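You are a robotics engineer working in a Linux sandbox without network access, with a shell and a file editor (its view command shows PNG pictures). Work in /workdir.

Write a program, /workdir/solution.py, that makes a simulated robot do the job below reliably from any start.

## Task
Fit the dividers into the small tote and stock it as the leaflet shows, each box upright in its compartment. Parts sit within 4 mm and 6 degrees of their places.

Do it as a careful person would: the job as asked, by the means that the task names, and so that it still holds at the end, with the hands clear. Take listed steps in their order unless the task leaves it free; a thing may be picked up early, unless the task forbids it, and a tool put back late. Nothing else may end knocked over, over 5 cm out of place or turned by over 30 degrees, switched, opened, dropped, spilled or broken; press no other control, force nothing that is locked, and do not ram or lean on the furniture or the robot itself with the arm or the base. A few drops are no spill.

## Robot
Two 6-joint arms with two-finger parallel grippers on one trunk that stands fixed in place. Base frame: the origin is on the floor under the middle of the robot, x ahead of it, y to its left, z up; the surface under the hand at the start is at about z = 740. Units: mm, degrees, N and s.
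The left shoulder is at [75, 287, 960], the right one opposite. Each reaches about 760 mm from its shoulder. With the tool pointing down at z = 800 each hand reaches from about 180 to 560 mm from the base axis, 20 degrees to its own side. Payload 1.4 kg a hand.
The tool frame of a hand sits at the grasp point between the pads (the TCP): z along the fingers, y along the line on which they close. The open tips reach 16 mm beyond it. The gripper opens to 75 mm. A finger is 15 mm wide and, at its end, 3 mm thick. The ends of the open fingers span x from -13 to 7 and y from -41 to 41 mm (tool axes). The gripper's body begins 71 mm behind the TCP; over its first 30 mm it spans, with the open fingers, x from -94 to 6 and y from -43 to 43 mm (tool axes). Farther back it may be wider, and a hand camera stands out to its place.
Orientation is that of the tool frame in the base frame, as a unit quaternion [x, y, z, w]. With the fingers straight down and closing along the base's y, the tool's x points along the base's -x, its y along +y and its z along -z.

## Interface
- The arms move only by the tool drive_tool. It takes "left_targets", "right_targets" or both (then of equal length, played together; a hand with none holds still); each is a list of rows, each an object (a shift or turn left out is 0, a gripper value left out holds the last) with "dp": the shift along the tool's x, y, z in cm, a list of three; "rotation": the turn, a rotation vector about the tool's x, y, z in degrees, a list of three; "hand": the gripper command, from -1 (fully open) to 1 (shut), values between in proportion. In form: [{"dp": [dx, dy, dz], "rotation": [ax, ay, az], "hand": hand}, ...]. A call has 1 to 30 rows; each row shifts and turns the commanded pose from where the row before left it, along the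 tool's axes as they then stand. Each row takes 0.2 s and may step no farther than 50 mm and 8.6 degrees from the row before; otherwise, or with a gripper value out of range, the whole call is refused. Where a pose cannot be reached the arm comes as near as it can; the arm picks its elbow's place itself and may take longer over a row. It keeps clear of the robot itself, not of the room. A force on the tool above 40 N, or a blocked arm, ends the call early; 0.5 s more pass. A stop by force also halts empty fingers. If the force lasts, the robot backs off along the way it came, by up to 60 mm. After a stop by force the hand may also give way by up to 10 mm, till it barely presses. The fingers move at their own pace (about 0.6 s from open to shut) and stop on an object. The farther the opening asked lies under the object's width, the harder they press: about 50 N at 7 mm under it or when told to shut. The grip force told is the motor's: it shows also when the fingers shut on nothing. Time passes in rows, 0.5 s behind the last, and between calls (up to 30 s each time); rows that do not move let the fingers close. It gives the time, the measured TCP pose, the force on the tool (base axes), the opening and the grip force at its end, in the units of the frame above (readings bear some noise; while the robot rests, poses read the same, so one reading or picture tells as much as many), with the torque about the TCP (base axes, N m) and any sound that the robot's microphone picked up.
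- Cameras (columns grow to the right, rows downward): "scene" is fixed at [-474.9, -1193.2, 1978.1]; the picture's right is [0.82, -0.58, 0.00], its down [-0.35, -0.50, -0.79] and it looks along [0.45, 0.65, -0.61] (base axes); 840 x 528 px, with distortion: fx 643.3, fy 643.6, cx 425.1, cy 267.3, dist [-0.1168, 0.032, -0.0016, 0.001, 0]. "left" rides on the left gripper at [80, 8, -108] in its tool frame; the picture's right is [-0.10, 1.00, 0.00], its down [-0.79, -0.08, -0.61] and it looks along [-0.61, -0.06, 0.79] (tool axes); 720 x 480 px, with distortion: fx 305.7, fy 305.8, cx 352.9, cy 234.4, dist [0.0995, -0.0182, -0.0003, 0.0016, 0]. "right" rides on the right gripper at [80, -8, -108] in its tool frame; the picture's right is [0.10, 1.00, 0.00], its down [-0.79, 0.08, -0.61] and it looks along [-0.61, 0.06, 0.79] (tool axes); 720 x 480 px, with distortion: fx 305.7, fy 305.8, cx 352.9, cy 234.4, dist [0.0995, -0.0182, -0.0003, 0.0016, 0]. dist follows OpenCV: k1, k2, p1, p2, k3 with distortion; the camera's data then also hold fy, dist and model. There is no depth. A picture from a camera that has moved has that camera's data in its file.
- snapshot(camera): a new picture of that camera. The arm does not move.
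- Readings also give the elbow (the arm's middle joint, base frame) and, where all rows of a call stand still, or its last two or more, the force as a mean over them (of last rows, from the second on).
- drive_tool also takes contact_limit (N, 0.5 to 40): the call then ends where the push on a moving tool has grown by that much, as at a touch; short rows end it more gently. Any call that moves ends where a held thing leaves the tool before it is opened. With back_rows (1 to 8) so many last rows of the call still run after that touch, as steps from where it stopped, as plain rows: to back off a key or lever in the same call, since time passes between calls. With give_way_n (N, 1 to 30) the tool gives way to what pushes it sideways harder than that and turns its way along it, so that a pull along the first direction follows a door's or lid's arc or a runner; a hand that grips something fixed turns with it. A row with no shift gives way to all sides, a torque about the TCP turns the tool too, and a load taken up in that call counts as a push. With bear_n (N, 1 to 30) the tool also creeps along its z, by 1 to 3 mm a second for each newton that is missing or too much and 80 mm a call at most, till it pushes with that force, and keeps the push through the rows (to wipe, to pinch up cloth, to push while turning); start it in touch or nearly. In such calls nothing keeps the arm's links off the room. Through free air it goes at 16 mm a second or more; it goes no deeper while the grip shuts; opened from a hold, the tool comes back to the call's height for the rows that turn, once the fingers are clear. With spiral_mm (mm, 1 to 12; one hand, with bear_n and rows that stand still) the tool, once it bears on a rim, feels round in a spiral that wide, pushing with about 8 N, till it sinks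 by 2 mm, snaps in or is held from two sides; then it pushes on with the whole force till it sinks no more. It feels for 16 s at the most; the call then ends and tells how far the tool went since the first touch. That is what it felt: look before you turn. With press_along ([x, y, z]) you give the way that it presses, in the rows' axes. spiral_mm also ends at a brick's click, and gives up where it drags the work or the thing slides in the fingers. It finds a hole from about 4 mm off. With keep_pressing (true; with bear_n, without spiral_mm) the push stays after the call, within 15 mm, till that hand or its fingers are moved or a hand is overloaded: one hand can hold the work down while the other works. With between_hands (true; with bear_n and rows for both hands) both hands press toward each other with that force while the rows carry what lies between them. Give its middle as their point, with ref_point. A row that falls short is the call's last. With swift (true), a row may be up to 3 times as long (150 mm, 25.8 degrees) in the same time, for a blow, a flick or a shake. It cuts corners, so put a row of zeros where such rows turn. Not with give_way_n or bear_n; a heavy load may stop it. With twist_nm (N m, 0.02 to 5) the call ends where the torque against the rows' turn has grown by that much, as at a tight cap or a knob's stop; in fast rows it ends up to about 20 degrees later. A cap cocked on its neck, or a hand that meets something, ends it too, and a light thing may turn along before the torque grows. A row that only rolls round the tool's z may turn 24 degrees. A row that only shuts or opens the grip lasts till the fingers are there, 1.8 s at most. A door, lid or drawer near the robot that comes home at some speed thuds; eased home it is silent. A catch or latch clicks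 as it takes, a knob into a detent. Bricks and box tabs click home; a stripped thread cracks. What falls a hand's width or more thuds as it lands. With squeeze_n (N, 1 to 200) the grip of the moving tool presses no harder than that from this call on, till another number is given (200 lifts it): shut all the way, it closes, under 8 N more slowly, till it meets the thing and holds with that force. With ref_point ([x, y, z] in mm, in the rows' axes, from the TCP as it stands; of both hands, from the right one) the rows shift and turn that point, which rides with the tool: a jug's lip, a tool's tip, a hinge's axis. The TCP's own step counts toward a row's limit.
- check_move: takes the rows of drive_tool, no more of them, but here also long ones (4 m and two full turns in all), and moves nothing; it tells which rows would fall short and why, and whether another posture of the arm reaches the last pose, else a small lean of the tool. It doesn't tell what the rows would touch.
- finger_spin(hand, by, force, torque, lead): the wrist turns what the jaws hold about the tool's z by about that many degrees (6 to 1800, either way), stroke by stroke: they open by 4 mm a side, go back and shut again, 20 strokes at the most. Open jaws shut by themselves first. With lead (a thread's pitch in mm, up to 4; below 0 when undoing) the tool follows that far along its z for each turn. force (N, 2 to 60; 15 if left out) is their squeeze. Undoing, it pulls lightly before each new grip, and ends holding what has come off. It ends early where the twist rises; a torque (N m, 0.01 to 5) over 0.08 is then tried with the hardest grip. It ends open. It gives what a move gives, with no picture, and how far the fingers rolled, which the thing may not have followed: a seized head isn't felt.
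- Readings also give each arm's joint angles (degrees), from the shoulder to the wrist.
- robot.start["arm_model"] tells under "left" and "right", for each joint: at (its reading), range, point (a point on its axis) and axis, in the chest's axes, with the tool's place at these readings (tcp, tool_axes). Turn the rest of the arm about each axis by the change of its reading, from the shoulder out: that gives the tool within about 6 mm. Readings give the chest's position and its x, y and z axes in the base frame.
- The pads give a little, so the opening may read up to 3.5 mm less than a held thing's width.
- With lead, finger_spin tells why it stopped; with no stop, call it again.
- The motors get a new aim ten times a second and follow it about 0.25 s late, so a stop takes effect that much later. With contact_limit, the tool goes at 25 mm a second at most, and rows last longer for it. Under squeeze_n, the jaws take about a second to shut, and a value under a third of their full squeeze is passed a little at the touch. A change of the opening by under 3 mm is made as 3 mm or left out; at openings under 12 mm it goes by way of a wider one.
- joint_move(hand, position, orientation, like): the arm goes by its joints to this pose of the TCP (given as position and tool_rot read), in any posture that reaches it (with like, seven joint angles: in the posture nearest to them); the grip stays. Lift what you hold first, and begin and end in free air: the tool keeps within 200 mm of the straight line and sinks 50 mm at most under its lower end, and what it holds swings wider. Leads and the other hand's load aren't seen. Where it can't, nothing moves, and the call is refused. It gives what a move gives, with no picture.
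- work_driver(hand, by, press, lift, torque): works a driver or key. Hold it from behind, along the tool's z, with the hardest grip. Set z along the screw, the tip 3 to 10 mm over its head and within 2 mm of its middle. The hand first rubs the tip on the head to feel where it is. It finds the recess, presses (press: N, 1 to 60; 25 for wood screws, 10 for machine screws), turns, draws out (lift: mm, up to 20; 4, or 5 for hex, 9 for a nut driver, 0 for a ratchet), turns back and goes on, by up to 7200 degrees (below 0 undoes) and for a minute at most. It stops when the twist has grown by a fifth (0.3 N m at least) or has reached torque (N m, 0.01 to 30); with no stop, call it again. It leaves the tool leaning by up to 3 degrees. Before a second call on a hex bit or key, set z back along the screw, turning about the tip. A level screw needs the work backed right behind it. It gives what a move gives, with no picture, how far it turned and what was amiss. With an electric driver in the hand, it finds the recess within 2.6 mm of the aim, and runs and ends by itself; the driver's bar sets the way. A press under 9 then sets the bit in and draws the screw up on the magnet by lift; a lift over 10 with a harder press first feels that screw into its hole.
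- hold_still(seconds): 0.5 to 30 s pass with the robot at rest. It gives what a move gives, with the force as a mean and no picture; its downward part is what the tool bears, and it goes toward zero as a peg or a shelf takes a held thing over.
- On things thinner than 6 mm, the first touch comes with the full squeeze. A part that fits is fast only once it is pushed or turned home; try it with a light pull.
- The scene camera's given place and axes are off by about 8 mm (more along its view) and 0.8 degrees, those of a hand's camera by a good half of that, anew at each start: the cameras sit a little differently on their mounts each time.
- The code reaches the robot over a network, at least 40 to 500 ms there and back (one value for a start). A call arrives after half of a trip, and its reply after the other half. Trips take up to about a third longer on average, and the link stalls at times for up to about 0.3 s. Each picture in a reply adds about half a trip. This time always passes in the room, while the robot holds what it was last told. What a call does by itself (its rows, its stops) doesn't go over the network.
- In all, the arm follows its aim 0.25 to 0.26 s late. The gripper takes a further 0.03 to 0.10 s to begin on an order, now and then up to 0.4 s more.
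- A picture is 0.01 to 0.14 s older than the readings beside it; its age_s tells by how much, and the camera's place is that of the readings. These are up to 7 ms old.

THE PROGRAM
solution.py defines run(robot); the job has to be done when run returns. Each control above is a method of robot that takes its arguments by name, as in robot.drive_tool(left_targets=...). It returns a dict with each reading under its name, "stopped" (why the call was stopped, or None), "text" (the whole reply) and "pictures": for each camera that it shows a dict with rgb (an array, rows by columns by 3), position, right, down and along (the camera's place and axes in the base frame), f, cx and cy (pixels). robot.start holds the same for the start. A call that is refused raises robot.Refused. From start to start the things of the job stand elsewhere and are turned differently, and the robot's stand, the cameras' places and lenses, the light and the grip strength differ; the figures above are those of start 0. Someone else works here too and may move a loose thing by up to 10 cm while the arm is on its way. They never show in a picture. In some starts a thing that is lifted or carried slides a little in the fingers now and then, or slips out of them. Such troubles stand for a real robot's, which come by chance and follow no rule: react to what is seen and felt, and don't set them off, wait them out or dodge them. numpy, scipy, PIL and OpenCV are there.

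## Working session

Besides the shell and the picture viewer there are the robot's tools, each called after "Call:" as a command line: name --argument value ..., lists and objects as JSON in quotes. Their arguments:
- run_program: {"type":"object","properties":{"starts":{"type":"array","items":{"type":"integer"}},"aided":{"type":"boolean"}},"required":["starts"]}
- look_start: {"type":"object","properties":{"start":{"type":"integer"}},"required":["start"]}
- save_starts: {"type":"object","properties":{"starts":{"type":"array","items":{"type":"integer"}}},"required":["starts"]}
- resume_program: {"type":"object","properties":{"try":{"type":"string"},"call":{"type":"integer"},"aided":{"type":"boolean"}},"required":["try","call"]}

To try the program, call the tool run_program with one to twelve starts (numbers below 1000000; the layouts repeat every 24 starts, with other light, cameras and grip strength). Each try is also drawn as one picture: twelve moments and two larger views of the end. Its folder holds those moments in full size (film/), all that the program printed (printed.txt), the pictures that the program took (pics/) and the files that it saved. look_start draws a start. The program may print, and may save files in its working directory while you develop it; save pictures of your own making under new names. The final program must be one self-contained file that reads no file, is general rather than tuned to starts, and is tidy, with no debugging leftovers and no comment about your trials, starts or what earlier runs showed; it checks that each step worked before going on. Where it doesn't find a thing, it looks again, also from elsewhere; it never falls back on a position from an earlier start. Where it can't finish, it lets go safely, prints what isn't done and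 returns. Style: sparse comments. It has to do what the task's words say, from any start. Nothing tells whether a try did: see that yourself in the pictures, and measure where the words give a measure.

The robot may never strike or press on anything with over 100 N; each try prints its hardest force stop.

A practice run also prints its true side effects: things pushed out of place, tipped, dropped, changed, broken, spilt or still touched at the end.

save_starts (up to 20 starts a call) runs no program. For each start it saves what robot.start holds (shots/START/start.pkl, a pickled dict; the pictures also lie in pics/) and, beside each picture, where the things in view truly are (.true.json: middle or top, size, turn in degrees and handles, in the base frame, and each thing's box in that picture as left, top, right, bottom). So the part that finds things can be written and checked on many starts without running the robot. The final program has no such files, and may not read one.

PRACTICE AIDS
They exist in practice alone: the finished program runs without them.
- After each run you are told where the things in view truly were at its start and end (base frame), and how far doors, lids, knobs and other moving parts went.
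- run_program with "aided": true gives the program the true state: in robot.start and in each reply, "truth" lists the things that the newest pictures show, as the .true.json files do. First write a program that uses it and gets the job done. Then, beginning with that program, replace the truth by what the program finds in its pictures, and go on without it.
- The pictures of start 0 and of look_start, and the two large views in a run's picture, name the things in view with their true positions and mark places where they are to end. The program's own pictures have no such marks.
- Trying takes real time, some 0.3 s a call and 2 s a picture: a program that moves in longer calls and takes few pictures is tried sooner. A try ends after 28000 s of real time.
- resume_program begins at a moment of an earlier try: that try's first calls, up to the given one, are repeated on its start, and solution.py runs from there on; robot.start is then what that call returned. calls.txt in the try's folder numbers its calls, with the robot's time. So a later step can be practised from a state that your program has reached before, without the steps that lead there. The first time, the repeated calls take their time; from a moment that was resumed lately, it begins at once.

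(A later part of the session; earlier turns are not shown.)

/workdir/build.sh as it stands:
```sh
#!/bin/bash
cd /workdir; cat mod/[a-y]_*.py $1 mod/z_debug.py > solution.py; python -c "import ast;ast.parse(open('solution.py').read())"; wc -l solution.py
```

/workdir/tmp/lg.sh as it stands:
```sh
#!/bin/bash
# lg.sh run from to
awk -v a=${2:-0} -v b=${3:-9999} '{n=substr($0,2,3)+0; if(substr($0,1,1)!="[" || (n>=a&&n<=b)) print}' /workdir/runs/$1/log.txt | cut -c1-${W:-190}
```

```bash
cd /workdir && W=170 tmp/lg.sh 021_start130 84 99; echo; W=170 tmp/lg.sh 021_start130 214 226; echo; W=170 tmp/lg.sh 021_start133 166 184; echo; W=170 tmp/lg.sh 021_start134 180 188
```

```text
[ 84]   see l 0.6 tot0.98 sho*0.98 ora1.00 pin0.88 lea1.00 lon0.98 lon0.94
[ 84] steer 0.92 [ 1.67  0.81  1.72  0.07 -0.01  0.25]
[ 84] ends (78, 7, -2) [-0.75  0.46 -2.26 -0.75  1.28 -2.3 ]
[ 85]   see r 1.0 tot0.98 sho*0.88 blu0.87 ora0.94 pin0.72 lea1.00 pur1.00 lon0.98 lon0.98
[ 86]   see l 0.5 tot0.98 sho*0.98 ora0.96 pin0.88 lea1.00 lon0.98 lon0.91
[ 86] steer 1.53 [-1.92 -1.45 -0.94  0.35 -1.28 -0.22]
[ 87]   see r 1.4 tot0.98 sho*0.92 blu0.87 ora0.91 pin0.68 lea1.00 pur1.00 lon1.00 lon0.98
[ 88]   see l 1.1 tot0.94 sho*0.98 ora0.98 pin0.91 lea1.00 lon0.97 lon0.91
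[ 88] steer 1.32 [-2.41 -1.89 -2.97  0.27 -0.15 -0.09]
[ 88] ends (67, 7, -2) [ 1.11 -2.25  3.95  1.08 -2.08  3.44]
[ 89]   see r 1.6 tot0.96 sho*0.90 blu0.87 ora0.96 pin0.69 lea1.00 pur1.00 lon0.96 lon0.96
[ 90]   see l 0.5 tot0.98 sho*0.98 ora0.99 pin0.90 lea1.00 lon0.98 lon0.90
[ 90] steer 1.5 [-2.15 -1.51 -2.93  0.32 -0.11  0.01]
[ 91]   see r 1.7 tot0.95 sho*0.89 blu0.93 ora0.94 pin0.65 lea1.00 pur1.00 lon0.93 lon0.95
[ 91]         review pink 0.65 0.53 48 0.65 0.53 [-0. -0. -0. -0.  0. -0.] False False
[ 91]         review pink 0.65 0.53 48 0.65 0.53 [-0. -0. -0. -0.  0. -0.] False False
[ 92]   see l 0.7 tot0.98 sho*1.00 ora0.99 pin0.88 lea1.00 lon0.99 lon0.92
[ 92] steer 2.85 [-4.07 -3.08 -4.73  0.26 -0.69 -0.27]
[ 92] ends (67, 7, 0.5) [ 2.5  -3.24  7.12  2.34 -3.63  4.82]
[ 92] RETRY the short divider does not go into its slots
[ 93]   see l 1.1 tot0.98 sho*1.00 ora0.97 pin0.97 lea1.00 ora0.96 lon0.97
[ 93] hold 2.0 [ -0.47   0.05  29.33   0.05 151.36  -0.15] False
[ 94]   see l 0.6 tot0.97 sho*1.00 ora0.98 pin0.88 lea1.00 ora0.87 lon0.97 lon0.96
[ 94] hold 2.0 [ -0.44   0.08  29.77   0.07 151.41  -0.18] False
[ 94] watch 0.68 [1 1 1 1 1 1 1 1 1 1]
[ 95]   see r 1.6 tot0.99 sho*0.82 blu0.92 ora0.97 pin0.77 lea1.00 pur1.00 lon0.98 lon1.00
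[ 96]   see r 0.8 tot1.00 sho*0.88 blu0.88 ora0.93 pin0.77 lea1.00 pur1.00 lon1.00 lon1.00
[ 97]   see l 0.8 tot0.99 sho*0.96 ora0.99 pin0.90 lea1.00 ora0.85 lon0.99 lon0.96
[ 97] steer 0.92 [-0.06  0.83 -0.71  0.04  0.36  0.28]
[ 97] ends (78, 7, -2) [-0.65  0.5   0.1  -0.56  1.37  1.29]
[ 98]   see r 1.0 tot1.00 sho*0.83 blu0.92 ora0.97 pin0.86 lea1.00 pur1.00 lon1.00 lon1.00
[ 99]   see l 0.5 tot0.98 sho*0.98 ora0.98 pin0.93 lea1.00 lon0.97 lon0.96
[ 99] steer 0.68 [-1.69  0.55 -1.4   0.09  0.04 -0.06]
[ 99] ends (67, 7, -2) [0.9  0.45 1.9  0.91 0.42 2.05]

[214]   see r 0.7 tot0.94 ora*0.87 red0.85 blu0.91 lea1.00
[214] steer 0.22 [-0.65  0.25 -0.28  0.26  0.17 -0.15]
[215]   see r 0.9 tot0.87 sho0.93 blu0.84 ora*0.73 lon0.74 lon0.87 red0.85 blu0.82 lea1.00
[215] steer 0.76 [ 0.92 -1.04 -1.74  0.24 -0.18 -0.36]
[216]   see r 1.3 sho0.93 blu0.65 ora*0.73 lon0.90 lon0.95 red0.78 blu0.72 lea1.00 tot0.73
[216]         review blue 0.65 0.13 36 0.65 0.2 [-1.8 -4.6  0.   0.   0.  -0.8] False False
[216]         review long 0.2 0.2 40 0.9 0.9 [-0.   0.2 -1.  -0.2 -0.2 -0. ] True True
[216]         review blue 0.72 0.09 34 1.0 1.0 [ -7.2   0.    0.    0.    0.  -10.3] True False
[216] steer 1.07 [-0.36 -0.88 -1.48  0.37 -0.68 -0.04]
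[217]   see r 1.4 sho0.91 blu0.21 ora*0.88 lon0.77 lon0.93 red0.80 blu0.78 lea1.00 tot0.75
[217]         review blue 0.21 0.0 36 0.21 0.0 [ 0. -0. -0. -0.  0.  0.] False False
[217]         review blue 0.78 0.27 35 0.96 1.0 [-5.2  1.   0.   0.   0.  -9.6] True False
[217] steer 3.18 [-0.15 -2.9  -1.01  0.39 -0.31 -0.24]
[218]   see r 0.8 sho0.94 blu0.37 ora*0.96 lon0.91 lon0.95 red0.88 blu0.71 lea1.00 tot0.81
[218]         review blue 0.37 0.0 35 0.37 0.0 [ 0. -0. -0. -0.  0.  0.] False False
[218]         review orange 0.62 0.47 26 0.96 0.89 [-1.9 -0.  -6.2 -0.   4.3  0. ] True True
[218]         review blue 0.71 0.17 38 0.87 1.0 [-5.   2.5  0.   0.   0.  -2.4] True False
[218] steer 4.3 [ 3.1   0.62  4.05  0.16  4.29 -0.28]
[219]   see r 1.4 sho0.88 blu0.74 ora*0.24 lon0.90 lon0.90 red0.90 blu0.29 lea0.98 tot0.78
[219]         review tote 0.78 0.32 194 0.79 0.32 [0.  0.1 0.  0.  0.  0. ] False False
[219]         review tote 0.78 0.32 194 0.79 0.32 [0.  0.1 0.  0.  0.  0. ] False False
[219]         review blue 0.39 0.0 27 0.74 0.56 [-12.6  -0.7   0.    0.    0.    0.9] True True
[219] steer 2.74 [ 5.15  2.01  0.32 -0.09  0.8   0.35]
[219] RETRY the orange box does not go down to its place
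[220]   see l 1.0 tot0.86 sho0.75 sho0.81 sho0.70 blu0.54 ora*0.98 lon0.65 lon0.94 red0.96 blu0.92 lea1.00
[220] hold 51.3 [ -3.26  -0.03  47.88   0.19 128.69  -0.06] True
[221]   see r 0.8 tot1.00 ora*0.98 red0.87 blu1.00 lea1.00
[221] hold 51.3 [ -7.5   -0.08  45.78   0.19 127.68  -0.06] False
[222]   see r 0.7 tot0.91 ora*1.00 red0.84 blu0.85 lea1.00
[222] steer 1.13 [ 1.46  0.13 -1.4   0.27  0.32 -0.02]
[223]   see r 0.9 tot0.93 ora*1.00 red0.83 blu0.89 lea1.00
[223] steer 1.65 [ 4.88  0.01 -0.09  0.24  0.33  0.11]
[224]   see r 0.8 tot0.94 ora*0.96 red0.83 blu0.88 lea1.00
[224] steer 1.76 [-4.02 -1.22 -3.3   0.45 -0.52 -0.7 ]
[225]   see r 0.7 tot0.93 ora*1.00 red0.84 blu0.89 lea1.00
[225] steer 1.01 [ 2.49  0.68  1.73  0.28  0.05 -0.08]
[226]   see r 0.9 tot0.80 sho0.92 blu0.12 ora*0.93 lon0.84 lon0.88 red0.85 blu0.77 lea1.00
[226] steer 0.83 [ 1.68  0.47 -1.29  0.13  0.08 -0.03]

[166]   see l 4.4 sho*0.95 sho0.92 lea1.00 sho0.95 pin0.59 tot0.84 lon0.95 lon0.99
[166]         locate 0.4 [np.True_, np.False_, np.False_]
[166]         locate 1.2 [np.True_, np.False_, np.False_]
[166]         review tote 0.63 0.06 495 0.84 0.77 [3.  0.  0.  0.  0.  0.1] True True
[166]         review pink 0.59 0.18 33 0.59 0.18 [-0.  0. -0. -0. -0. -0.] False False
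[166]         review pink 0.59 0.18 33 0.59 0.18 [-0.  0. -0. -0. -0. -0.] False False
[166]         review long 0.5 0.5 140 0.95 0.95 [ 0.1 -0.   0.4 -0.1 -0.   0. ] True True
[166] steer 0.82 [-1.58 -0.05 -1.32  0.04 -0.32 -0.14]
[166] ends (67, 7, -2) [ 1.16  0.05  2.45  1.09 -0.3   1.39]
[167]   see r 3.0 sho*0.92 sho0.62 lea0.98 sho0.59 tot0.34 lon0.00 lon0.02
[167]         review tote 0.34 0.17 580 0.69 0.68 [-3.   0.1  0.   0.   0.   0.1] False False
[167]         review tote 0.34 0.17 580 0.69 0.68 [-3.   0.1  0.   0.   0.   0.1] False False
[168]   see l 0.7 sho*0.93 sho0.89 lea1.00 lon0.93 sho0.98 tot0.95 pin0.62 lon0.95
[168]         review pink 0.62 0.24 34 0.62 0.24 [-0.  0. -0. -0. -0. -0.] False False
[168]         review pink 0.62 0.24 34 0.62 0.24 [-0.  0. -0. -0. -0. -0.] False False
[168] steer 1.69 [-2.43 -2.32 -1.13  0.19 -0.25 -0.1 ]
[169]   see r 2.3 sho*0.94 sho0.62 lea0.96 lon0.62 sho0.59 tot0.43 lon0.00
[169]         review tote 0.43 0.17 584 0.68 0.65 [-2.8  0.1  0.   0.   0.  -0. ] False False
[169]         review tote 0.43 0.17 584 0.68 0.65 [-2.8  0.1  0.   0.   0.  -0. ] False False
[170]   see l 0.5 sho*0.93 sho0.92 lea1.00 lon0.94 sho0.98 tot0.97 pin0.67 lon0.99
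[170] steer 1.79 [-2.87 -0.55 -0.57  0.11 -0.34 -0.17]
[170] ends (67, 7, 0.5) [ 2.69 -0.54  2.39  2.61 -0.84  1.24]
[171]   see r 2.0 sho*0.95 sho0.64 lea0.99 lon0.64 sho0.58 tot0.44 lon0.00
[171]         review tote 0.44 0.21 580 0.67 0.64 [-2.8  0.2  0.   0.   0.   0. ] False False
[171]         review tote 0.44 0.21 580 0.68 0.65 [-2.9  0.2  0.   0.   0.   0. ] False False
[172]   see l 0.7 sho*0.95 sho0.92 lea1.00 lon0.93 sho0.94 tot0.94 pin0.66 lon0.96
[172]         review pink 0.66 0.31 31 0.66 0.31 [-0.  0. -0. -0. -0. -0.] False False
[172]         review pink 0.66 0.31 31 0.66 0.31 [-0.  0. -0. -0. -0. -0.] False False
[172] level 4 [ 9.59 -3.68  8.23  9.63 -4.05  4.34]
[173]   see r 2.1 sho*0.90 sho0.62 lea0.98 lon0.63 sho0.59 tot0.41 lon0.00
[173]         review tote 0.41 0.21 592 0.63 0.61 [-2.5  0.5  0.   0.   0.  -0.1] False False
[173]         review tote 0.41 0.21 592 0.63 0.6 [-2.6  0.4  0.   0.   0.  -0.1] False False
[174]   see l 1.1 sho*0.95 sho0.93 lea1.00 lon0.96 sho0.97 tot0.96 pin0.56 lon0.94
[174]         review pink 0.56 0.12 31 0.56 0.12 [-0.  0. -0. -0. -0. -0.] False False
[174]         review pink 0.56 0.12 31 0.56 0.12 [-0.  0. -0. -0. -0. -0.] False False
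[174] steer 0.65 [-0.66 -0.42  1.33 -0.02  0.02  0.11]
[174] ends (67, 7, -2) [ 1.16 -0.5  -0.93  1.17 -0.22 -0.86]
[175]   see r 2.6 sho*0.94 sho0.62 lea0.96 lon0.72 sho0.68 tot0.63 lon0.95
[175]         review tote 0.63 0.32 580 0.61 0.38 [-0.4  0.1  0.   0.   0.  -0. ] False False
[175]         review tote 0.63 0.32 580 0.51 0.3 [ 0.5 -0.2  0.   0.   0.   0.2] False False
[175]         review short 0.62 0.22 134 0.32 0.29 [ 0. -0. -0.  0.  0. -0.] False False
[175]         review long 0.58 0.58 99 0.95 0.95 [ 0.   0.3  0.1  1.1  0.  -0. ] True True
[176]   see l 0.8 sho*0.93 sho0.96 lea1.00 lon0.95 sho0.98 tot0.96 lon0.95 pin0.61
[176]         review pink 0.61 0.24 32 0.61 0.24 [-0.  0. -0. -0. -0. -0.] False False
[176]         review pink 0.61 0.24 32 0.61 0.24 [-0.  0. -0. -0. -0. -0.] False False
[176] steer 2.01 [-2.8  -0.27  0.42 -0.04 -0.3  -0.16]
[177]   see r 1.9 sho*0.92 sho0.63 lea0.94 lon0.87 sho0.66 tot0.71 lon0.96
[177]         review tote 0.71 0.28 573 0.71 0.33 [ 0.  -0.2  0.   0.   0.   0. ] False False
[177]         review tote 0.71 0.28 573 0.72 0.35 [ 0.  -0.2  0.   0.   0.   0. ] False False
[177]         review short 0.63 0.18 133 0.32 0.28 [ 0. -0. -0.  0.  0. -0.] False False
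[177]         review long 0.62 0.62 74 0.87 0.87 [-0.   1.  -1.1  0.7  0.   0. ] True True
[178]   see l 0.7 sho*0.93 sho0.96 lea1.00 lon0.83 sho0.98 tot0.93 lon0.95 pin0.64
[178]         review pink 0.64 0.29 31 0.64 0.29 [-0.  0. -0. -0. -0. -0.] False False
[178]         review pink 0.64 0.29 31 0.64 0.29 [-0.  0. -0. -0. -0. -0.] False False
[178] steer 2.21 [-2.83 -0.37  0.67  0.1  -0.43 -0.09]
[178] ends (67, 7, 0.5) [ 3.31 -0.43  1.43  3.21 -0.52 -0.02]
[179]   see r 2.0 sho*0.96 sho0.61 lea0.95 lon0.86 sho0.69 tot0.73 lon0.94
[179]         review tote 0.73 0.33 580 0.73 0.33 [-0.   0.1  0.   0.   0.  -0. ] False False
[179]         review tote 0.73 0.33 580 0.73 0.33 [-0.   0.1  0.   0.   0.  -0. ] False False
[179]         review short 0.61 0.19 132 0.31 0.3 [ 0. -0. -0.  0.  0. -0.] False False
[180]   see l 0.7 sho*0.98 sho0.97 lea1.00 lon0.76 sho0.96 tot0.89 lon0.90 pin0.57
[180]         review pink 0.57 0.19 30 0.57 0.19 [-0.  0. -0. -0. -0. -0.] False False
[180]         review pink 0.57 0.19 30 0.57 0.19 [-0.  0. -0. -0. -0. -0.] False False
[180] level 6 [13.53 -0.86  7.45 13.59 -2.11  2.89]
[180] RETRY the short divider stays on the rim
[181]   see l 1.0 sho*0.95 sho0.89 lea0.99 lon0.76 sho0.90 tot0.89 lon0.92 pin0.58
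[181]         review pink 0.58 0.25 35 0.58 0.25 [-0.  0. -0. -0. -0. -0.] False False
[181]         review pink 0.58 0.25 35 0.58 0.25 [-0.  0. -0. -0. -0. -0.] False False
[181] hold 2.0 [ -9.5    0.34  25.37  -0.21 149.73  -0.19] False
[182]   see l 0.8 sho*0.95 sho0.94 lea1.00 lon0.80 sho0.98 tot0.92 lon0.94 pin0.61
[182]         review pink 0.61 0.22 35 0.61 0.22 [-0.  0. -0. -0. -0. -0.] False False
[182]         review pink 0.61 0.22 35 0.61 0.22 [-0.  0. -0. -0. -0. -0.] False False
[182] hold 2.0 [ -9.58   0.28  24.97  -0.17 150.04  -0.19] False
[182] watch 0.72 [1 1 1 1 1 1 1 1 1 1]
[183]   see r 3.2 red0.00 sho*0.87 sho0.82 blu0.87 lea0.99 lon0.91 sho0.74 tot0.59 lon0.94
[183]         locate 0.4 [np.False_, np.True_, np.True_]
[183]         review tote 0.59 0.36 404 0.59 0.09 [-0.1 -0.1  0.   0.   0.  -0.2] False False
[183]         review tote 0.59 0.36 404 0.61 0.48 [-0.2 -0.   0.   0.   0.  -0.1] False False
[183]         review short 0.32 0.23 72 0.82 0.77 [ 0.2 -0.2 -0.6  0.1  0.1 -0.1] True True
[183]         review blue 0.75 0.2 60 0.87 0.78 [-0.7 -0.1  0.   0.   0.   1.3] True True
[183]         review long 0.0 0.0 55 0.91 0.91 [-0.  -0.3  0.4 -0.1 -0.1 -0.1] True True
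[183]         review long 0.62 0.62 114 0.94 0.94 [-0.  -0.3 -0.2 -0.1  0.1 -0.1] True True
[184]   see r 1.2 sho*0.94 sho0.85 blu1.00 lea1.00 lon0.91 sho0.77 tot0.89 lon0.95
[184]         locate 0.4 [np.True_, np.True_, np.True_]

[180]   see r 0.5 sho0.95 sho1.00 sho0.97 tot0.85 lon0.91 red0.98 lea1.00 pin0.76
[180] SET [-1.84 -0.7  -0.49 -0.03  0.04  0.06]
[180] MOVE blue left 4.2 [   0.      0.     41.59 -170.7     0.     57.11] [308.55 157.64 787.97   0.03   0.02  73.26] [550.66  21.42 791.81] False
[181]   see l 0.7 sho0.93 sho0.97 pur0.79 sho0.94 tot0.94 lon0.99 lon0.99 blu1.00 red0.83 pin0.91
[182]   see l 0.8 sho0.95 sho1.00 pur0.56 sho0.93 tot0.97 lon0.98 lon0.99 blu1.00 red0.94 pin0.82
[183]   see l 1.6 sho0.96 sho0.98 pur0.38 sho0.93 tot0.73 lon0.98 lon0.99 blu0.72 red0.47 pin0.82
[183]         review tote 0.73 0.23 356 0.94 0.53 [ 2.5 -0.   0.   0.   0.   0.3] False False
[183]         review tote 0.73 0.23 356 0.86 0.28 [ 2.8 -9.2  0.   0.   0.   0.5] False False
[183]         review long 0.56 0.57 61 0.98 0.98 [ 0.   0.   1.3  0.  -0.2  0. ] True True
[183]         review long 0.63 0.63 68 0.99 1.0 [-0.   0.2  2.  -0.1 -0.2  0. ] True True
[183]         review red 0.47 0.31 45 0.83 0.64 [ 3.7 -1.9  0.   0.   0.  -0.4] True False
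[183]         review pink 0.41 0.14 33 0.82 0.64 [ 3.3 -4.1  0.   0.   0.   2.2] True True
[183] steer 0.97 [ 1.09 -1.75 -0.38  0.04  0.07 -0.51]
[183] grip 50.5
[184]   see l 0.7 sho0.93 sho0.93 gre0.69 sho0.93 tot0.88 lon0.97 lon0.97 blu*0.98 red0.84 pin0.56 ora0.99
[184]         review pink 0.56 0.29 47 0.83 0.5 [-1.6  0.1  0.   0.   0.  -1.8] False False
[184] hold 50.5 [  0.29  -0.33  40.43  -0.59 143.74  -0.55] False
[185]   see l 1.8 sho0.96 tot0.59 blu*0.94 lea1.00 pin0.96
[185]         review tote 0.59 0.43 125 0.66 0.57 [-0.4  4.2  0.   0.   0.  -2.6] False False
[185]         review tote 0.59 0.43 125 0.6 0.57 [-0.6  4.4  0.   0.   0.  -2.9] False False
[185]         review pink 0.23 0.08 48 0.96 0.85 [-2.6  1.2  0.   0.   0.  -2.9] True True
[185] hold 50.5 [ -0.12  -0.3   40.44  -0.57 143.08  -0.62] False
[185] RETRY no free way for the right arm
[186]   see r 0.7 red1.00 sho0.77 sho0.74 tot0.81 lon0.98 lon0.94 blu*0.79 lea1.00 pin0.74
[186] hold 50.5 [ -0.11  -0.16  40.44  -1.11 143.47  -0.42] True
[187]   see l 0.5 sho0.96 tot0.91 blu*0.90 pin0.98 lea1.00
[187] hold 50.5 [ -0.25  -0.14  40.47  -1.07 143.05  -0.43] False
[188]   see l 0.4 sho0.94 sho0.92 tot0.84 blu*0.96 pin0.82 lea1.00
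[188] steer 0.59 [ 1.07  1.05  1.12 -0.32  0.28  0.03]
```

```bash
cd /workdir && ./build.sh && cp -r mod src/mod_v9
```

```text
2365 solution.py
```

Call:
run_program --starts '[145,147,149,150,153,155,159,162]' --aided true

```text
start 145: the program ran to its end; ended at 1904 s after 669 calls; force stops 0; side effects: st tea0 is still touched; picture: runs/022_start145/film.png
truly, at the start (base frame, mm): small tote middle [533.0, 65.0, 775.0], turned -87.0 degrees; long divider middle [316.0, -25.0, 776.0], turned -93.0 degrees; long divider middle [360.0, -28.0, 776.0], turned -93.0 degrees; short divider middle [503.0, 396.0, 776.0], turned -89.0 degrees; short divider middle [547.0, 396.0, 776.0], turned -89.0 degrees; short divider middle [591.0, 397.0, 776.0], turned -89.0 degrees; candle bulb box middle [471.0, -272.0, 788.0], turned 108.0 degrees; candle bulb box middle [396.0, 317.0, 788.0], turned -174.0 degrees; gauze box middle [596.0, -209.0, 787.0], turned -127.0 degrees; loose tea box middle [358.0, -236.0, 786.0], turned 114.0 degrees; hand cream box middle [588.0, -348.0, 784.0], turned 13.0 degrees; ear plug box middle [481.0, -374.0, 783.0], turned 109.0 degrees; loose tea box middle [283.0, 203.0, 786.0], turned -74.0 degrees; hand cream box middle [475.0, -185.0, 784.0], turned 49.0 degrees; ear plug box middle [385.0, -336.0, 783.0], turned 174.0 degrees; small battery box middle [739.0, -371.0, 782.0], turned -97.0 degrees
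truly, at the end (base frame, mm): small tote middle [533.0, 65.0, 775.0], turned -87.0 degrees; long divider middle [501.0, 64.0, 774.0], turned -87.0 degrees; long divider middle [566.0, 67.0, 774.0], turned -87.0 degrees; short divider middle [530.0, 140.0, 774.0], turned -177.0 degrees; short divider middle [533.0, 65.0, 774.0], turned -177.0 degrees; short divider middle [537.0, -9.0, 774.0], turned -177.0 degrees; candle bulb box middle [595.0, 179.0, 792.0], turned 2.0 degrees; candle bulb box middle [599.0, 105.0, 792.0], turned -87.0 degrees; gauze box middle [600.0, 33.0, 791.0], turned -87.0 degrees; loose tea box middle [602.0, -44.0, 790.0], turned -177.0 degrees; hand cream box middle [463.0, 173.0, 788.0], turned 2.0 degrees; ear plug box middle [532.0, 104.0, 787.0], turned -177.0 degrees; loose tea box middle [539.0, -46.0, 790.0], turned -178.0 degrees; hand cream box middle [527.0, 175.0, 788.0], turned 3.0 degrees; ear plug box middle [385.0, -336.0, 783.0], turned 174.0 degrees; small battery box middle [471.0, 24.0, 786.0], turned -88.0 degrees
the long divider is not where it was
the short divider is not where it was
            ~~~~~~~~~~~~~~~~~~~^^^^^^^^^^^^^^^^^^^^^^^^^^^^^^
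  File "solution.py", line 745, in in_plain_sight
    return at, (loom > 0.3 * loom.max()) & ~behind
                             ~~~~~~~~^^
    return umr_maximum(a, axis, None, out, keepdims, initial, where)
ValueError: zero-size array to reduction operation maximum which has no identity

pictures 277 calls 669 sim 1904.0 real 1610

start 147: the program did not end by itself; ended at 1403 s after 538 calls; force stops 0; side effects: st cells0 is still touched; picture: runs/022_start147/film.png
truly, at the start (base frame, mm): small tote middle [467.0, -51.0, 775.0], turned -77.0 degrees; long divider middle [230.0, -91.0, 776.0], turned -79.0 degrees; long divider middle [273.0, -83.0, 776.0], turned -79.0 degrees; short divider middle [410.0, 251.0, 776.0], turned -89.0 degrees; short divider middle [454.0, 252.0, 776.0], turned -89.0 degrees; short divider middle [498.0, 253.0, 776.0], turned -89.0 degrees; candle bulb box middle [250.0, -335.0, 788.0], turned 117.0 degrees; candle bulb box middle [564.0, 211.0, 788.0], turned -107.0 degrees; gauze box middle [453.0, -553.0, 787.0], turned -13.0 degrees; loose tea box middle [301.0, -436.0, 786.0], turned -158.0 degrees; hand cream box middle [566.0, -445.0, 784.0], turned 20.0 degrees; ear plug box middle [292.0, -584.0, 783.0], turned 127.0 degrees; loose tea box middle [290.0, 237.0, 786.0], turned 61.0 degrees; hand cream box middle [489.0, -282.0, 784.0], turned -55.0 degrees; ear plug box middle [221.0, -429.0, 783.0], turned -168.0 degrees; small battery box middle [429.0, -439.0, 782.0], turned 133.0 degrees
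truly, at the end (base frame, mm): small tote middle [466.0, -51.0, 775.0], turned -78.0 degrees; long divider middle [498.0, -44.0, 774.0], turned -78.0 degrees; long divider middle [434.0, -58.0, 774.0], turned 102.0 degrees; short divider middle [482.0, -124.0, 774.0], turned -168.0 degrees; short divider middle [466.0, -51.0, 774.0], turned 12.0 degrees; short divider middle [450.0, 22.0, 774.0], turned 12.0 degrees; candle bulb box middle [523.0, 0.0, 792.0], turned 102.0 degrees; candle bulb box middle [506.0, 71.0, 792.0], turned -78.0 degrees; gauze box middle [537.0, -73.0, 791.0], turned 12.0 degrees; loose tea box middle [554.0, -146.0, 790.0], turned -168.0 degrees; hand cream box middle [441.0, 58.0, 788.0], turned 102.0 degrees; ear plug box middle [292.0, -584.0, 783.0], turned 127.0 degrees; loose tea box middle [490.0, -160.0, 790.0], turned 12.0 degrees; hand cream box middle [378.0, 44.0, 788.0], turned 12.0 degrees; ear plug box middle [458.0, -15.0, 787.0], turned -168.0 degrees; small battery box middle [426.0, -173.0, 892.0], turned 102.0 degrees

start 149: the program ran to its end; ended at 4603 s after 1730 calls; force stops 0; side effects: none; picture: runs/022_start149/film.png
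truly, at the start (base frame, mm): small tote middle [455.0, 41.0, 775.0], turned 94.0 degrees; long divider middle [245.0, -16.0, 776.0], turned -80.0 degrees; long divider middle [288.0, -8.0, 776.0], turned -80.0 degrees; short divider middle [467.0, 337.0, 776.0], turned -68.0 degrees; short divider middle [507.0, 353.0, 776.0], turned -68.0 degrees; short divider middle [548.0, 370.0, 776.0], turned -68.0 degrees; candle bulb box middle [311.0, -328.0, 788.0], turned 28.0 degrees; candle bulb box middle [264.0, 224.0, 788.0], turned 147.0 degrees; gauze box middle [605.0, -380.0, 787.0], turned 44.0 degrees; loose tea box middle [244.0, -437.0, 786.0], turned 143.0 degrees; hand cream box middle [513.0, -208.0, 784.0], turned -117.0 degrees; ear plug box middle [426.0, -484.0, 783.0], turned 20.0 degrees; loose tea box middle [291.0, 365.0, 786.0], turned -119.0 degrees; hand cream box middle [419.0, -197.0, 784.0], turned 39.0 degrees; ear plug box middle [419.0, -336.0, 783.0], turned 94.0 degrees; small battery box middle [635.0, -260.0, 782.0], turned -65.0 degrees
truly, at the end (base frame, mm): small tote middle [455.0, 41.0, 775.0], turned 94.0 degrees; long divider middle [422.0, 39.0, 774.0], turned -86.0 degrees; long divider middle [487.0, 44.0, 774.0], turned -86.0 degrees; short divider middle [454.0, 41.0, 774.0], turned 5.0 degrees; short divider middle [449.0, 115.0, 774.0], turned 4.0 degrees; short divider middle [460.0, -33.0, 774.0], turned 5.0 degrees; candle bulb box middle [517.0, 83.0, 792.0], turned 94.0 degrees; candle bulb box middle [510.0, 157.0, 792.0], turned -176.0 degrees; gauze box middle [605.0, -380.0, 787.0], turned 44.0 degrees; loose tea box middle [529.0, -65.0, 790.0], turned 94.0 degrees; hand cream box middle [541.0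, -294.0, 784.0], turned -118.0 degrees; ear plug box middle [453.0, 78.0, 787.0], turned 4.0 degrees; loose tea box middle [525.0, 10.0, 790.0], turned -176.0 degrees; hand cream box middle [447.0, 154.0, 788.0], turned 4.0 degrees; ear plug box middle [419.0, -336.0, 783.0], turned 94.0 degrees; small battery box middle [635.0, -260.0, 782.0], turned -65.0 degrees
not found: long, red
not found: red
not found: red
not found: red
the red box is not where it was
not found: red
not found: red
not found: red
the red box is not where it was
the red box is not where it was
the red box is not where it was
not found: red
not found: red
the red box is not where it was
the red box is not where it was
Not in place: red, orange, purple, green, green
pictures 709 calls 1730 sim 4602.7 real 3205

start 150: the program ran to its end; ended at 1858 s after 641 calls; force stops 0; side effects: none; picture: runs/022_start150/film.png
truly, at the start (base frame, mm): small tote middle [504.0, -72.0, 775.0], turned -92.0 degrees; long divider middle [267.0, -52.0, 776.0], turned -81.0 degrees; long divider middle [311.0, -45.0, 776.0], turned -81.0 degrees; short divider middle [447.0, 238.0, 776.0], turned -119.0 degrees; short divider middle [485.0, 217.0, 776.0], turned -119.0 degrees; short divider middle [524.0, 195.0, 776.0], turned -119.0 degrees; candle bulb box middle [591.0, -308.0, 788.0], turned 89.0 degrees; candle bulb box middle [307.0, 151.0, 788.0], turned 148.0 degrees; gauze box middle [402.0, -339.0, 787.0], turned 41.0 degrees; loose tea box middle [423.0, -526.0, 786.0], turned -76.0 degrees; hand cream box middle [492.0, -350.0, 784.0], turned -135.0 degrees; ear plug box middle [300.0, -243.0, 783.0], turned -100.0 degrees; loose tea box middle [297.0,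 236.0, 786.0], turned 103.0 degrees; hand cream box middle [221.0, -247.0, 784.0], turned -104.0 degrees; ear plug box middle [242.0, -323.0, 783.0], turned -83.0 degrees; small battery box middle [238.0, -442.0, 782.0], turned 90.0 degrees
truly, at the end (base frame, mm): small tote middle [504.0, -72.0, 775.0], turned -92.0 degrees; long divider middle [472.0, -70.0, 774.0], turned -92.0 degrees; long divider middle [538.0, -73.0, 774.0], turned 88.0 degrees; short divider middle [505.0, -72.0, 774.0], turned 178.0 degrees; short divider middle [502.0, -146.0, 774.0], turned 178.0 degrees; short divider middle [508.0, 3.0, 774.0], turned 178.0 degrees; candle bulb box middle [571.0, -36.0, 792.0], turned 88.0 degrees; candle bulb box middle [576.0, 37.0, 792.0], turned 177.0 degrees; gauze box middle [568.0, -111.0, 791.0], turned 88.0 degrees; loose tea box middle [567.0, -186.0, 790.0], turned -2.0 degrees; hand cream box middle [443.0, 43.0, 788.0], turned 178.0 degrees; ear plug box middle [441.0, -32.0, 787.0], turned -92.0 degrees; loose tea box middle [500.0, -184.0, 790.0], turned 88.0 degrees; hand cream box middle [509.0, 40.0, 788.0], turned -92.0 degrees; ear plug box middle [504.0, -33.0, 787.0], turned -2.0 degrees; small battery box middle [439.0, -105.0, 786.0], turned 88.0 degrees
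The tote is divided and stocked.
pictures 257 calls 641 sim 1857.9 real 1559

start 153: the program ran to its end; ended at 1738 s after 648 calls; force stops 0; side effects: none; picture: runs/022_start153/film.png
truly, at the start (base frame, mm): small tote middle [496.0, -121.0, 775.0], turned -89.0 degrees; long divider middle [300.0, -51.0, 776.0], turned -89.0 degrees; long divider middle [344.0, -50.0, 776.0], turned -89.0 degrees; short divider middle [527.0, 206.0, 776.0], turned -82.0 degrees; short divider middle [571.0, 212.0, 776.0], turned -82.0 degrees; short divider middle [614.0, 218.0, 776.0], turned -82.0 degrees; candle bulb box middle [473.0, -489.0, 788.0], turned -141.0 degrees; candle bulb box middle [437.0, 221.0, 788.0], turned -126.0 degrees; gauze box middle [376.0, -369.0, 787.0], turned 31.0 degrees; loose tea box middle [638.0, -601.0, 786.0], turned 95.0 degrees; hand cream box middle [510.0, -575.0, 784.0], turned -10.0 degrees; ear plug box middle [597.0, -373.0, 783.0], turned 108.0 degrees; loose tea box middle [292.0, 238.0, 786.0], turned -149.0 degrees; hand cream box middle [285.0, -347.0, 784.0], turned -55.0 degrees; ear plug box middle [683.0, -529.0, 783.0], turned -95.0 degrees; small battery box middle [496.0, -362.0, 782.0], turned -84.0 degrees
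truly, at the end (base frame, mm): small tote middle [497.0, -120.0, 775.0], turned -89.0 degrees; long divider middle [529.0, -120.0, 774.0], turned 91.0 degrees; long divider middle [463.0, -121.0, 774.0], turned 91.0 degrees; short divider middle [495.0, -46.0, 774.0], turned 1.0 degrees; short divider middle [497.0, -120.0, 774.0], turned 1.0 degrees; short divider middle [498.0, -194.0, 774.0], turned -179.0 degrees; candle bulb box middle [561.0, -81.0, 792.0], turned -89.0 degrees; candle bulb box middle [561.0, -7.0, 792.0], turned -179.0 degrees; gauze box middle [561.0, -156.0, 791.0], turned 91.0 degrees; loose tea box middle [562.0, -230.0, 790.0], turned 91.0 degrees; hand cream box middle [494.0, -9.0, 788.0], turned 1.0 degrees; ear plug box middle [496.0, -83.0, 787.0], turned 91.0 degrees; loose tea box middle [497.0, -232.0, 790.0], turned -179.0 degrees; hand cream box middle [429.0, -10.0, 788.0], turned 1.0 degrees; ear plug box middle [431.0, -84.0, 787.0], turned -89.0 degrees; small battery box middle [433.0, -232.0, 786.0], turned 1.0 degrees
the red box is not where it was
The tote is divided and stocked.
pictures 270 calls 648 sim 1737.7 real 1555

start 155: the program ran to its end; ended at 2367 s after 825 calls; force stops 0; side effects: none; picture: runs/022_start155/film.png
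truly, at the start (base frame, mm): small tote middle [515.0, -88.0, 775.0], turned -81.0 degrees; long divider middle [272.0, -15.0, 776.0], turned -89.0 degrees; long divider middle [316.0, -14.0, 776.0], turned -89.0 degrees; short divider middle [440.0, 244.0, 776.0], turned -98.0 degrees; short divider middle [484.0, 238.0, 776.0], turned -98.0 degrees; short divider middle [527.0, 232.0, 776.0], turned -98.0 degrees; candle bulb box middle [569.0, -582.0, 788.0], turned -27.0 degrees; candle bulb box middle [596.0, 266.0, 788.0], turned 92.0 degrees; gauze box middle [782.0, -327.0, 787.0], turned -71.0 degrees; loose tea box middle [448.0, -302.0, 786.0], turned 97.0 degrees; hand cream box middle [581.0, -311.0, 784.0], turned -40.0 degrees; ear plug box middle [362.0, -463.0, 783.0], turned 21.0 degrees; loose tea box middle [344.0, 242.0, 786.0], turned -86.0 degrees; hand cream box middle [318.0, -378.0, 784.0], turned -121.0 degrees; ear plug box middle [559.0, -413.0, 783.0], turned 16.0 degrees; small battery box middle [737.0, -438.0, 782.0], turned 16.0 degrees
truly, at the end (base frame, mm): small tote middle [519.0, -94.0, 775.0], turned -81.0 degrees; long divider middle [487.0, -99.0, 774.0], turned 99.0 degrees; long divider middle [551.0, -89.0, 774.0], turned -81.0 degrees; short divider middle [519.0, -94.0, 774.0], turned -171.0 degrees; short divider middle [530.0, -167.0, 774.0], turned -171.0 degrees; short divider middle [507.0, -21.0, 774.0], turned 9.0 degrees; candle bulb box middle [577.0, -47.0, 792.0], turned 9.0 degrees; candle bulb box middle [568.0, 25.0, 792.0], turned 98.0 degrees; gauze box middle [590.0, -121.0, 791.0], turned -81.0 degrees; loose tea box middle [602.0, -192.0, 790.0], turned -171.0 degrees; hand cream box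 middle [501.0, 15.0, 788.0], turned 9.0 degrees; ear plug box middle [448.0, -68.0, 787.0], turned 99.0 degrees; loose tea box middle [536.0, -202.0, 790.0], turned -171.0 degrees; hand cream box middle [437.0, 5.0, 788.0], turned 9.0 degrees; ear plug box middle [514.0, -57.0, 787.0], turned 99.0 degrees; small battery box middle [458.0, -142.0, 786.0], turned 9.0 degrees
the short divider is not where it was
the fingers do not get round the short divider
the blue box is not where it was
the pink box is not where it was
The tote is divided and stocked.
pictures 330 calls 825 sim 2366.8 real 1798

start 159: the program ran to its end; ended at 1460 s after 563 calls; force stops 0; side effects: none; picture: runs/022_start159/film.png
truly, at the start (base frame, mm): small tote middle [438.0, -13.0, 775.0], turned -90.0 degrees; long divider middle [220.0, -61.0, 776.0], turned -85.0 degrees; long divider middle [263.0, -57.0, 776.0], turned -85.0 degrees; short divider middle [386.0, 317.0, 776.0], turned -103.0 degrees; short divider middle [429.0, 308.0, 776.0], turned -103.0 degrees; short divider middle [472.0, 298.0, 776.0], turned -103.0 degrees; candle bulb box middle [669.0, -474.0, 788.0], turned -154.0 degrees; candle bulb box middle [294.0, 206.0, 788.0], turned 117.0 degrees; gauze box middle [244.0, -257.0, 787.0], turned 152.0 degrees; loose tea box middle [340.0, -348.0, 786.0], turned -90.0 degrees; hand cream box middle [533.0, -228.0, 784.0], turned -154.0 degrees; ear plug box middle [445.0, -299.0, 783.0], turned 31.0 degrees; loose tea box middle [691.0, 249.0, 786.0], turned 29.0 degrees; hand cream box middle [625.0, -368.0, 784.0], turned -89.0 degrees; ear plug box middle [369.0, -452.0, 783.0], turned 77.0 degrees; small battery box middle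 [293.0, -538.0, 782.0], turned -144.0 degrees
truly, at the end (base frame, mm): small tote middle [438.0, -12.0, 775.0], turned -90.0 degrees; long divider middle [404.0, -12.0, 774.0], turned -90.0 degrees; long divider middle [470.0, -12.0, 774.0], turned -90.0 degrees; short divider middle [438.0, -86.0, 774.0], turned -180.0 degrees; short divider middle [438.0, -11.0, 774.0], turned -180.0 degrees; short divider middle [437.0, 62.0, 774.0], turned -180.0 degrees; candle bulb box middle [503.0, 27.0, 792.0], turned -90.0 degrees; candle bulb box middle [503.0, 100.0, 792.0], turned -90.0 degrees; gauze box middle [502.0, -50.0, 791.0], turned 180.0 degrees; loose tea box middle [504.0, -123.0, 790.0], turned -90.0 degrees; hand cream box middle [370.0, 98.0, 788.0], turned -180.0 degrees; ear plug box middle [371.0, 24.0, 787.0], turned 0.0 degrees; loose tea box middle [438.0, -125.0, 790.0], turned 0.0 degrees; hand cream box middle [437.0, 98.0, 788.0], turned -90.0 degrees; ear plug box middle [437.0, 25.0, 787.0], turned -180.0 degrees; small battery box middle [371.0, -124.0, 786.0], turned -179.0 degrees
The tote is divided and stocked.
pictures 242 calls 563 sim 1460.3 real 1418

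start 162: the program ran to its end; ended at 1590 s after 606 calls; force stops 0; side effects: none; picture: runs/022_start162/film.png
truly, at the start (base frame, mm): small tote middle [501.0, -1.0, 775.0], turned -92.0 degrees; long divider middle [304.0, -49.0, 776.0], turned -95.0 degrees; long divider middle [348.0, -53.0, 776.0], turned -95.0 degrees; short divider middle [496.0, 290.0, 776.0], turned -76.0 degrees; short divider middle [539.0, 300.0, 776.0], turned -76.0 degrees; short divider middle [581.0, 311.0, 776.0], turned -76.0 degrees; candle bulb box middle [722.0, -444.0, 788.0], turned 14.0 degrees; candle bulb box middle [318.0, 271.0, 788.0], turned -106.0 degrees; gauze box middle [302.0, -291.0, 787.0], turned -65.0 degrees; loose tea box middle [287.0, -375.0, 786.0], turned -69.0 degrees; hand cream box middle [379.0, -461.0, 784.0], turned 75.0 degrees; ear plug box middle [654.0, -289.0, 783.0], turned 7.0 degrees; loose tea box middle [411.0, 364.0, 786.0], turned -115.0 degrees; hand cream box middle [547.0, -302.0, 784.0], turned -137.0 degrees; ear plug box middle [479.0, -502.0, 783.0], turned -116.0 degrees; small battery box middle [401.0, -338.0, 782.0], turned 56.0 degrees
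truly, at the end (base frame, mm): small tote middle [501.0, -1.0, 775.0], turned -92.0 degrees; long divider middle [469.0, 0.0, 774.0], turned -92.0 degrees; long divider middle [535.0, -3.0, 774.0], turned -92.0 degrees; short divider middle [502.0, -1.0, 774.0], turned -2.0 degrees; short divider middle [505.0, 72.0, 774.0], turned -2.0 degrees; short divider middle [499.0, -75.0, 774.0], turned -2.0 degrees; candle bulb box middle [569.0, 32.0, 792.0], turned -2.0 degrees; candle bulb box middle [571.0, 107.0, 792.0], turned 178.0 degrees; gauze box middle [565.0, -41.0, 791.0], turned -2.0 degrees; loose tea box middle [563.0, -114.0, 790.0], turned -2.0 degrees; hand cream box middle [439.0, 112.0, 788.0], turned 87.0 degrees; ear plug box middle [503.0, 35.0, 787.0], turned -2.0 degrees; loose tea box middle [498.0, -113.0, 790.0], turned -92.0 degrees; hand cream box middle [505.0, 111.0, 788.0], turned 178.0 degrees; ear plug box middle [437.0, 39.0, 787.0], turned 178.0 degrees; small battery box middle [434.0, -35.0, 786.0], turned 88.0 degrees
The tote is divided and stocked.
pictures 249 calls 606 sim 1590.3 real 1471
```

```bash
cd /workdir; ls runs/022_start147 | grep -v '^v' ; cat runs/022_start147/printed.txt | tail; tail -12 runs/022_start147/log.txt | cut -c1-200; tail -3 runs/022_start147/calls.txt | cut -c1-200; echo; tail -42 runs/022_start145/log.txt | cut -c1-200
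```

```text
calls.txt
film
film.png
log.txt
pics
printed.txt
solution.py
[222] down [ 0.36  0.04  3.34 -0.08  0.   -0.33]
[223]   see r 1.4 blu0.98 blu0.67 red0.87 pin0.96 tot0.92 lon0.96 ora1.00 lea1.00 sho0.86 pur0.68 sho0.98 ora0.96 lon0.91 sho0.93 red0.82
[223] SET [ 0.09 -0.04  0.27  0.02 -0.08 -0.2 ]
[223] MOVE green right 5.4 [  0.   0.  35.   0. 180.   0.] [ 431.87 -434.13  781.93   -0.05   -0.03   43.29] [ 426.6  -168.47  785.92] False
[224]   see r 1.5 tot0.97 ora1.00 lea0.92 sho1.00 pur0.78 ora0.97 gre0.81 lon1.00 sho1.00 gre0.97
[225]   see r 1.1 tot0.97 sho1.00 pur0.81 ora1.00 gre0.83 lon0.96 sho1.00 gre1.00
[226]   see r 0.9 tot1.00 sho1.00 sho1.00 gre0.77 lon1.00 sho1.00 gre1.00
[226] steer 0.73 [-0.    1.31  1.23 -0.23  0.03 -0.1 ]
[226] grip 52.0
[227]   see r 1.3 tot0.97 ora0.91 lea1.00 sho1.00 pur0.87 sho1.00 ora0.95 gre0.84 lon1.00 sho1.00 gre*1.00
[227]         lettering 600 0.97 0.96 [-0.2  0.2  0.  -0.1  0.   0.1] True
[227] hold 52.0 [  -0.11   -0.19   33.99   -0.05 -179.9    -0.12] False
536 1397.6 s joint_move
537 1402.4 s drive_tool
538 1402.5 s snapshot

    ~~~~~~~~~~~~~^^
  File "solution.py", line 2254, in do
    if not self.advance():
           ~~~~~~~~~~~~^^
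  File "solution.py", line 2204, in advance
    if any(map(self.correct, step)) or empty and (self.fill(empty) or True):
       ~~~^^^^^^^^^^^^^^^^^^^^^^^^^
  File "solution.py", line 2165, in correct
    (self.nudge if thing.kind in BOXES else self.carry)(move)
    ~~~~~~~~~~~~~~~~~~~~~~~~~~~~~~~~~~~~~~~~~~~~~~~~~~~^^^^^^
  File "solution.py", line 2083, in nudge
    self.set_box(move.arm, nearest_turn(move.thing.kind, move.thing.pose(), move.goal), from_above=False)
    ~~~~~~~~~~~~^^^^^^^^^^^^^^^^^^^^^^^^^^^^^^^^^^^^^^^^^^^^^^^^^^^^^^^^^^^^^^^^^^^^^^^^^^^^^^^^^^^^^^^^^
  File "solution.py", line 1955, in set_box
    stage(3.5, (1, 1.2, 2, 1, 1, 1.5), 4, 12)
    ~~~~~^^^^^^^^^^^^^^^^^^^^^^^^^^^^^^^^^^^^
  File "solution.py", line 1941, in stage
    if not self.steer(arm, lambda: tool(rise), lambda: max(abs(miss(rise)) / tolerance), tries, leash=leash):
           ~~~~~~~~~~^^^^^^^^^^^^^^^^^^^^^^^^^^^^^^^^^^^^^^^^^^^^^^^^^^^^^^^^^^^^^^^^^^^^^^^^^^^^^^^^^^^^^^^
  File "solution.py", line 1817, in steer
    self.look(watcher)
    ~~~~~~~~~^^^^^^^^^
  File "solution.py", line 1465, in look
    shares = self.world.see(arm, self.robot.snapshot(camera=arm.side)["pictures"][arm.side])
  File "solution.py", line 2302, in _see_logged
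    ag = _see(self, arm, picture)
  File "solution.py", line 807, in see
    return self.interpret(arm, view)
           ~~~~~~~~~~~~~~^^^^^^^^^^^
  File "solution.py", line 815, in interpret
    read = [arm.held] if arm.held and arm.lettering and self.match_lettering(arm) else []
                                                        ~~~~~~~~~~~~~~~~~~~~^^^^^
  File "solution.py", line 756, in match_lettering
    shown = RNG.permutation(np.flatnonzero(self.in_plain_sight(arm, box, box.local(), spots)[1]))[:600]
                                           ~~~~~~~~~~~~~~~~~~~^^^^^^^^^^^^^^^^^^^^^^^^^^^^^^
  File "solution.py", line 745, in in_plain_sight
    return at, (loom > 0.3 * loom.max()) & ~behind
                             ~~~~~~~~^^
    return umr_maximum(a, axis, None, out, keepdims, initial, where)
ValueError: zero-size array to reduction operation maximum which has no identity
```

```bash
cd /workdir && grep -n -E "new (red|pink)|MOVE|MISHAP|forget|CALIB" runs/022_start149/log.txt | cut -c1-190 | head -70
```

```text
6:[  1]         new red [ 243. -439.  786.] 0.95 0.9 71.0 True
8:[  2]         new pink [287. 373. 787.] 0.95 0.8 71.0 True
13:[  3]         new pink [ 601. -377.  787.] 0.89 0.8 85.0 True
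30:[ 10] CALIBRATED [1416, 1416, 1086, 1336]
56:[ 32] MISHAP not found: long, red
92:[ 62] MISHAP not found: red
136:[ 92] MISHAP not found: red
174:[122] MISHAP not found: red
222:[146]         new red [513. -56. 790.] 0.76 0.62 36.0 True
225:[146] MOVE long left 1.01 [ -3.     0.    24.15   0.   160.     0.  ] [280.5   -3.95 776.04  -0.04   0.04 -78.96] [479.7   50.24 773.99] False
254:[151]         forget red [513. -57. 790.] 0.06
313:[185]         forget orange [ 509. -202.  784.] 0.13
323:[192]         new red [516. -59. 790.] 0.72 0.55 50.0 True
326:[192] MOVE long left 0.01 [ -3.   0.  23.   0. 180.   0.] [237.43 -12.84 776.11  -0.04   0.02 -79.  ] [414.58  43.82 774.08] False
351:[200]         forget red [516. -59. 790.] 0.13
436:[239]         new red [525. -69. 790.] 0.76 0.5 44.0 True
438:[239] MOVE short left 1.98 [ -9.     0.    24.15   0.   160.     0.  ] [537.6  377.32 775.9    0.06   0.07 -67.59] [453.35 -27.24 774.06] False
454:[245]         forget red [526. -69. 790.] 0.34
460:[248]         new red [462. -76. 790.] 0.71 0.5 47.0 True
484:[253]         forget red [462. -77. 790.] 0.03
531:[282]         new red [449. -57. 790.] 0.82 0.59 42.0 True
533:[282] MOVE short left 0.26 [ -2.     0.    23.81   0.   170.     0.  ] [456.1  343.39 776.03   0.04   0.09 -67.63] [447.45  46.42 774.07] False
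553:[290]         forget red [449. -57. 790.] 0.27
601:[311]         new red [439. -56. 790.] 0.81 0.6 78.0 True
603:[311] MOVE short left 0.01 [ -2.   0.  23.   0. 180.   0.] [496.91 360.05 775.9    0.06   0.11 -67.7 ] [440.21 121.31 774.08] False
620:[319]         forget red [439. -56. 790.] 0.09
680:[354]         new red [449. -56. 790.] 0.75 0.55 45.0 True
683:[354] MOVE blue right 6.52 [  0.     0.    40.1   96.85  96.85 -46.2 ] [ 307.   -324.46  788.05   -0.04    0.01   27.97] [509.5   89.98 791.99] False
716:[364] MOVE red right 5.41 [   0.      0.     39.99 -110.4   110.4    29.58] [ 241.42 -434.4   786.12   -0.04   -0.02  -36.94] [521.93 -58.29 789.96] False
749:[373] MOVE pink left 2.99 [  0.     0.    40.99   0.   150.     0.  ] [280.31 370.44 786.92   0.03   0.02  62.2 ] [515.66  15.54 790.97] False
776:[383] MOVE blue left 0.25 [   0.      0.     41.81   -0.   -170.     -0.  ] [254.68 228.34 788.15   0.07   0.01  57.98] [503.38 164.08 791.98] False
830:[399]         forget red [449. -56. 790.] 0.12
832:[400]         new red [522. -59. 790.] 0.96 0.88 56.0 True
834:[401]         new red [522. -59. 790.] 0.96 0.88 56.0 True
835:[401] MISHAP the red box is not where it was
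838:[402]         new red [522. -59. 790.] 0.9 0.75 68.0 True
840:[403]         new red [522. -59. 790.] 0.88 0.72 58.0 True
845:[405]         new red [523. -59. 790.] 0.86 0.7 76.0 True
849:[407]         new red [523. -59. 790.] 0.91 0.8 69.0 True
855:[411]         new red [523. -59. 790.] 0.86 0.69 75.0 True
858:[413]         new red [523. -59. 790.] 0.92 0.78 60.0 True
860:[414]         new red [522. -59. 790.] 1.0 1.0 55.0 True
862:[415]         new red [522. -59. 790.] 0.8 0.62 73.0 True
867:[417]         new red [523. -59. 790.] 0.78 0.56 79.0 True
870:[419]         new red [523. -59. 790.] 0.82 0.66 82.0 True
873:[421]         new red [523. -59. 790.] 0.77 0.58 84.0 True
877:[423]         new red [523. -59. 790.] 0.82 0.65 80.0 True
881:[425]         new red [522. -59. 790.] 0.98 0.94 40.0 True
884:[427]         new red [522. -59. 790.] 0.94 0.86 62.0 True
888:[429]         new red [522. -59. 790.] 0.92 0.81 66.0 True
891:[431]         new red [522. -59. 790.] 0.84 0.62 60.0 True
893:[432] MISHAP not found: red
896:[433]         new red [522. -59. 790.] 0.99 0.97 68.0 True
898:[434]         new red [522. -59. 790.] 0.96 0.91 48.0 True
900:[435]         new red [523. -59. 790.] 0.96 0.89 48.0 True
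903:[437]         new red [522. -59. 790.] 0.95 0.86 56.0 True
906:[439]         new red [522. -59. 790.] 0.97 0.91 63.0 True
911:[441]         new red [523. -59. 790.] 0.85 0.65 61.0 True
914:[443]         new red [523. -59. 790.] 0.93 0.83 69.0 True
918:[445]         new red [523. -59. 790.] 0.93 0.84 59.0 True
920:[446]         new red [523. -59. 790.] 0.89 0.7 62.0 True
923:[447]         new red [523. -59. 790.] 0.79 0.63 82.0 True
926:[449]         new red [523. -59. 790.] 0.88 0.7 66.0 True
930:[451]         new red [522. -59. 790.] 0.78 0.53 76.0 True
933:[453]         new red [523. -59. 790.] 0.87 0.71 75.0 True
936:[455]         new red [523. -59. 790.] 1.0 1.0 63.0 True
942:[459]         new red [523. -59. 790.] 0.9 0.77 70.0 True
946:[461]         new red [523. -59. 790.] 0.94 0.84 62.0 True
948:[462] MISHAP not found: red
950:[463]         new red [523. -59. 790.] 0.8 0.58 76.0 True
```

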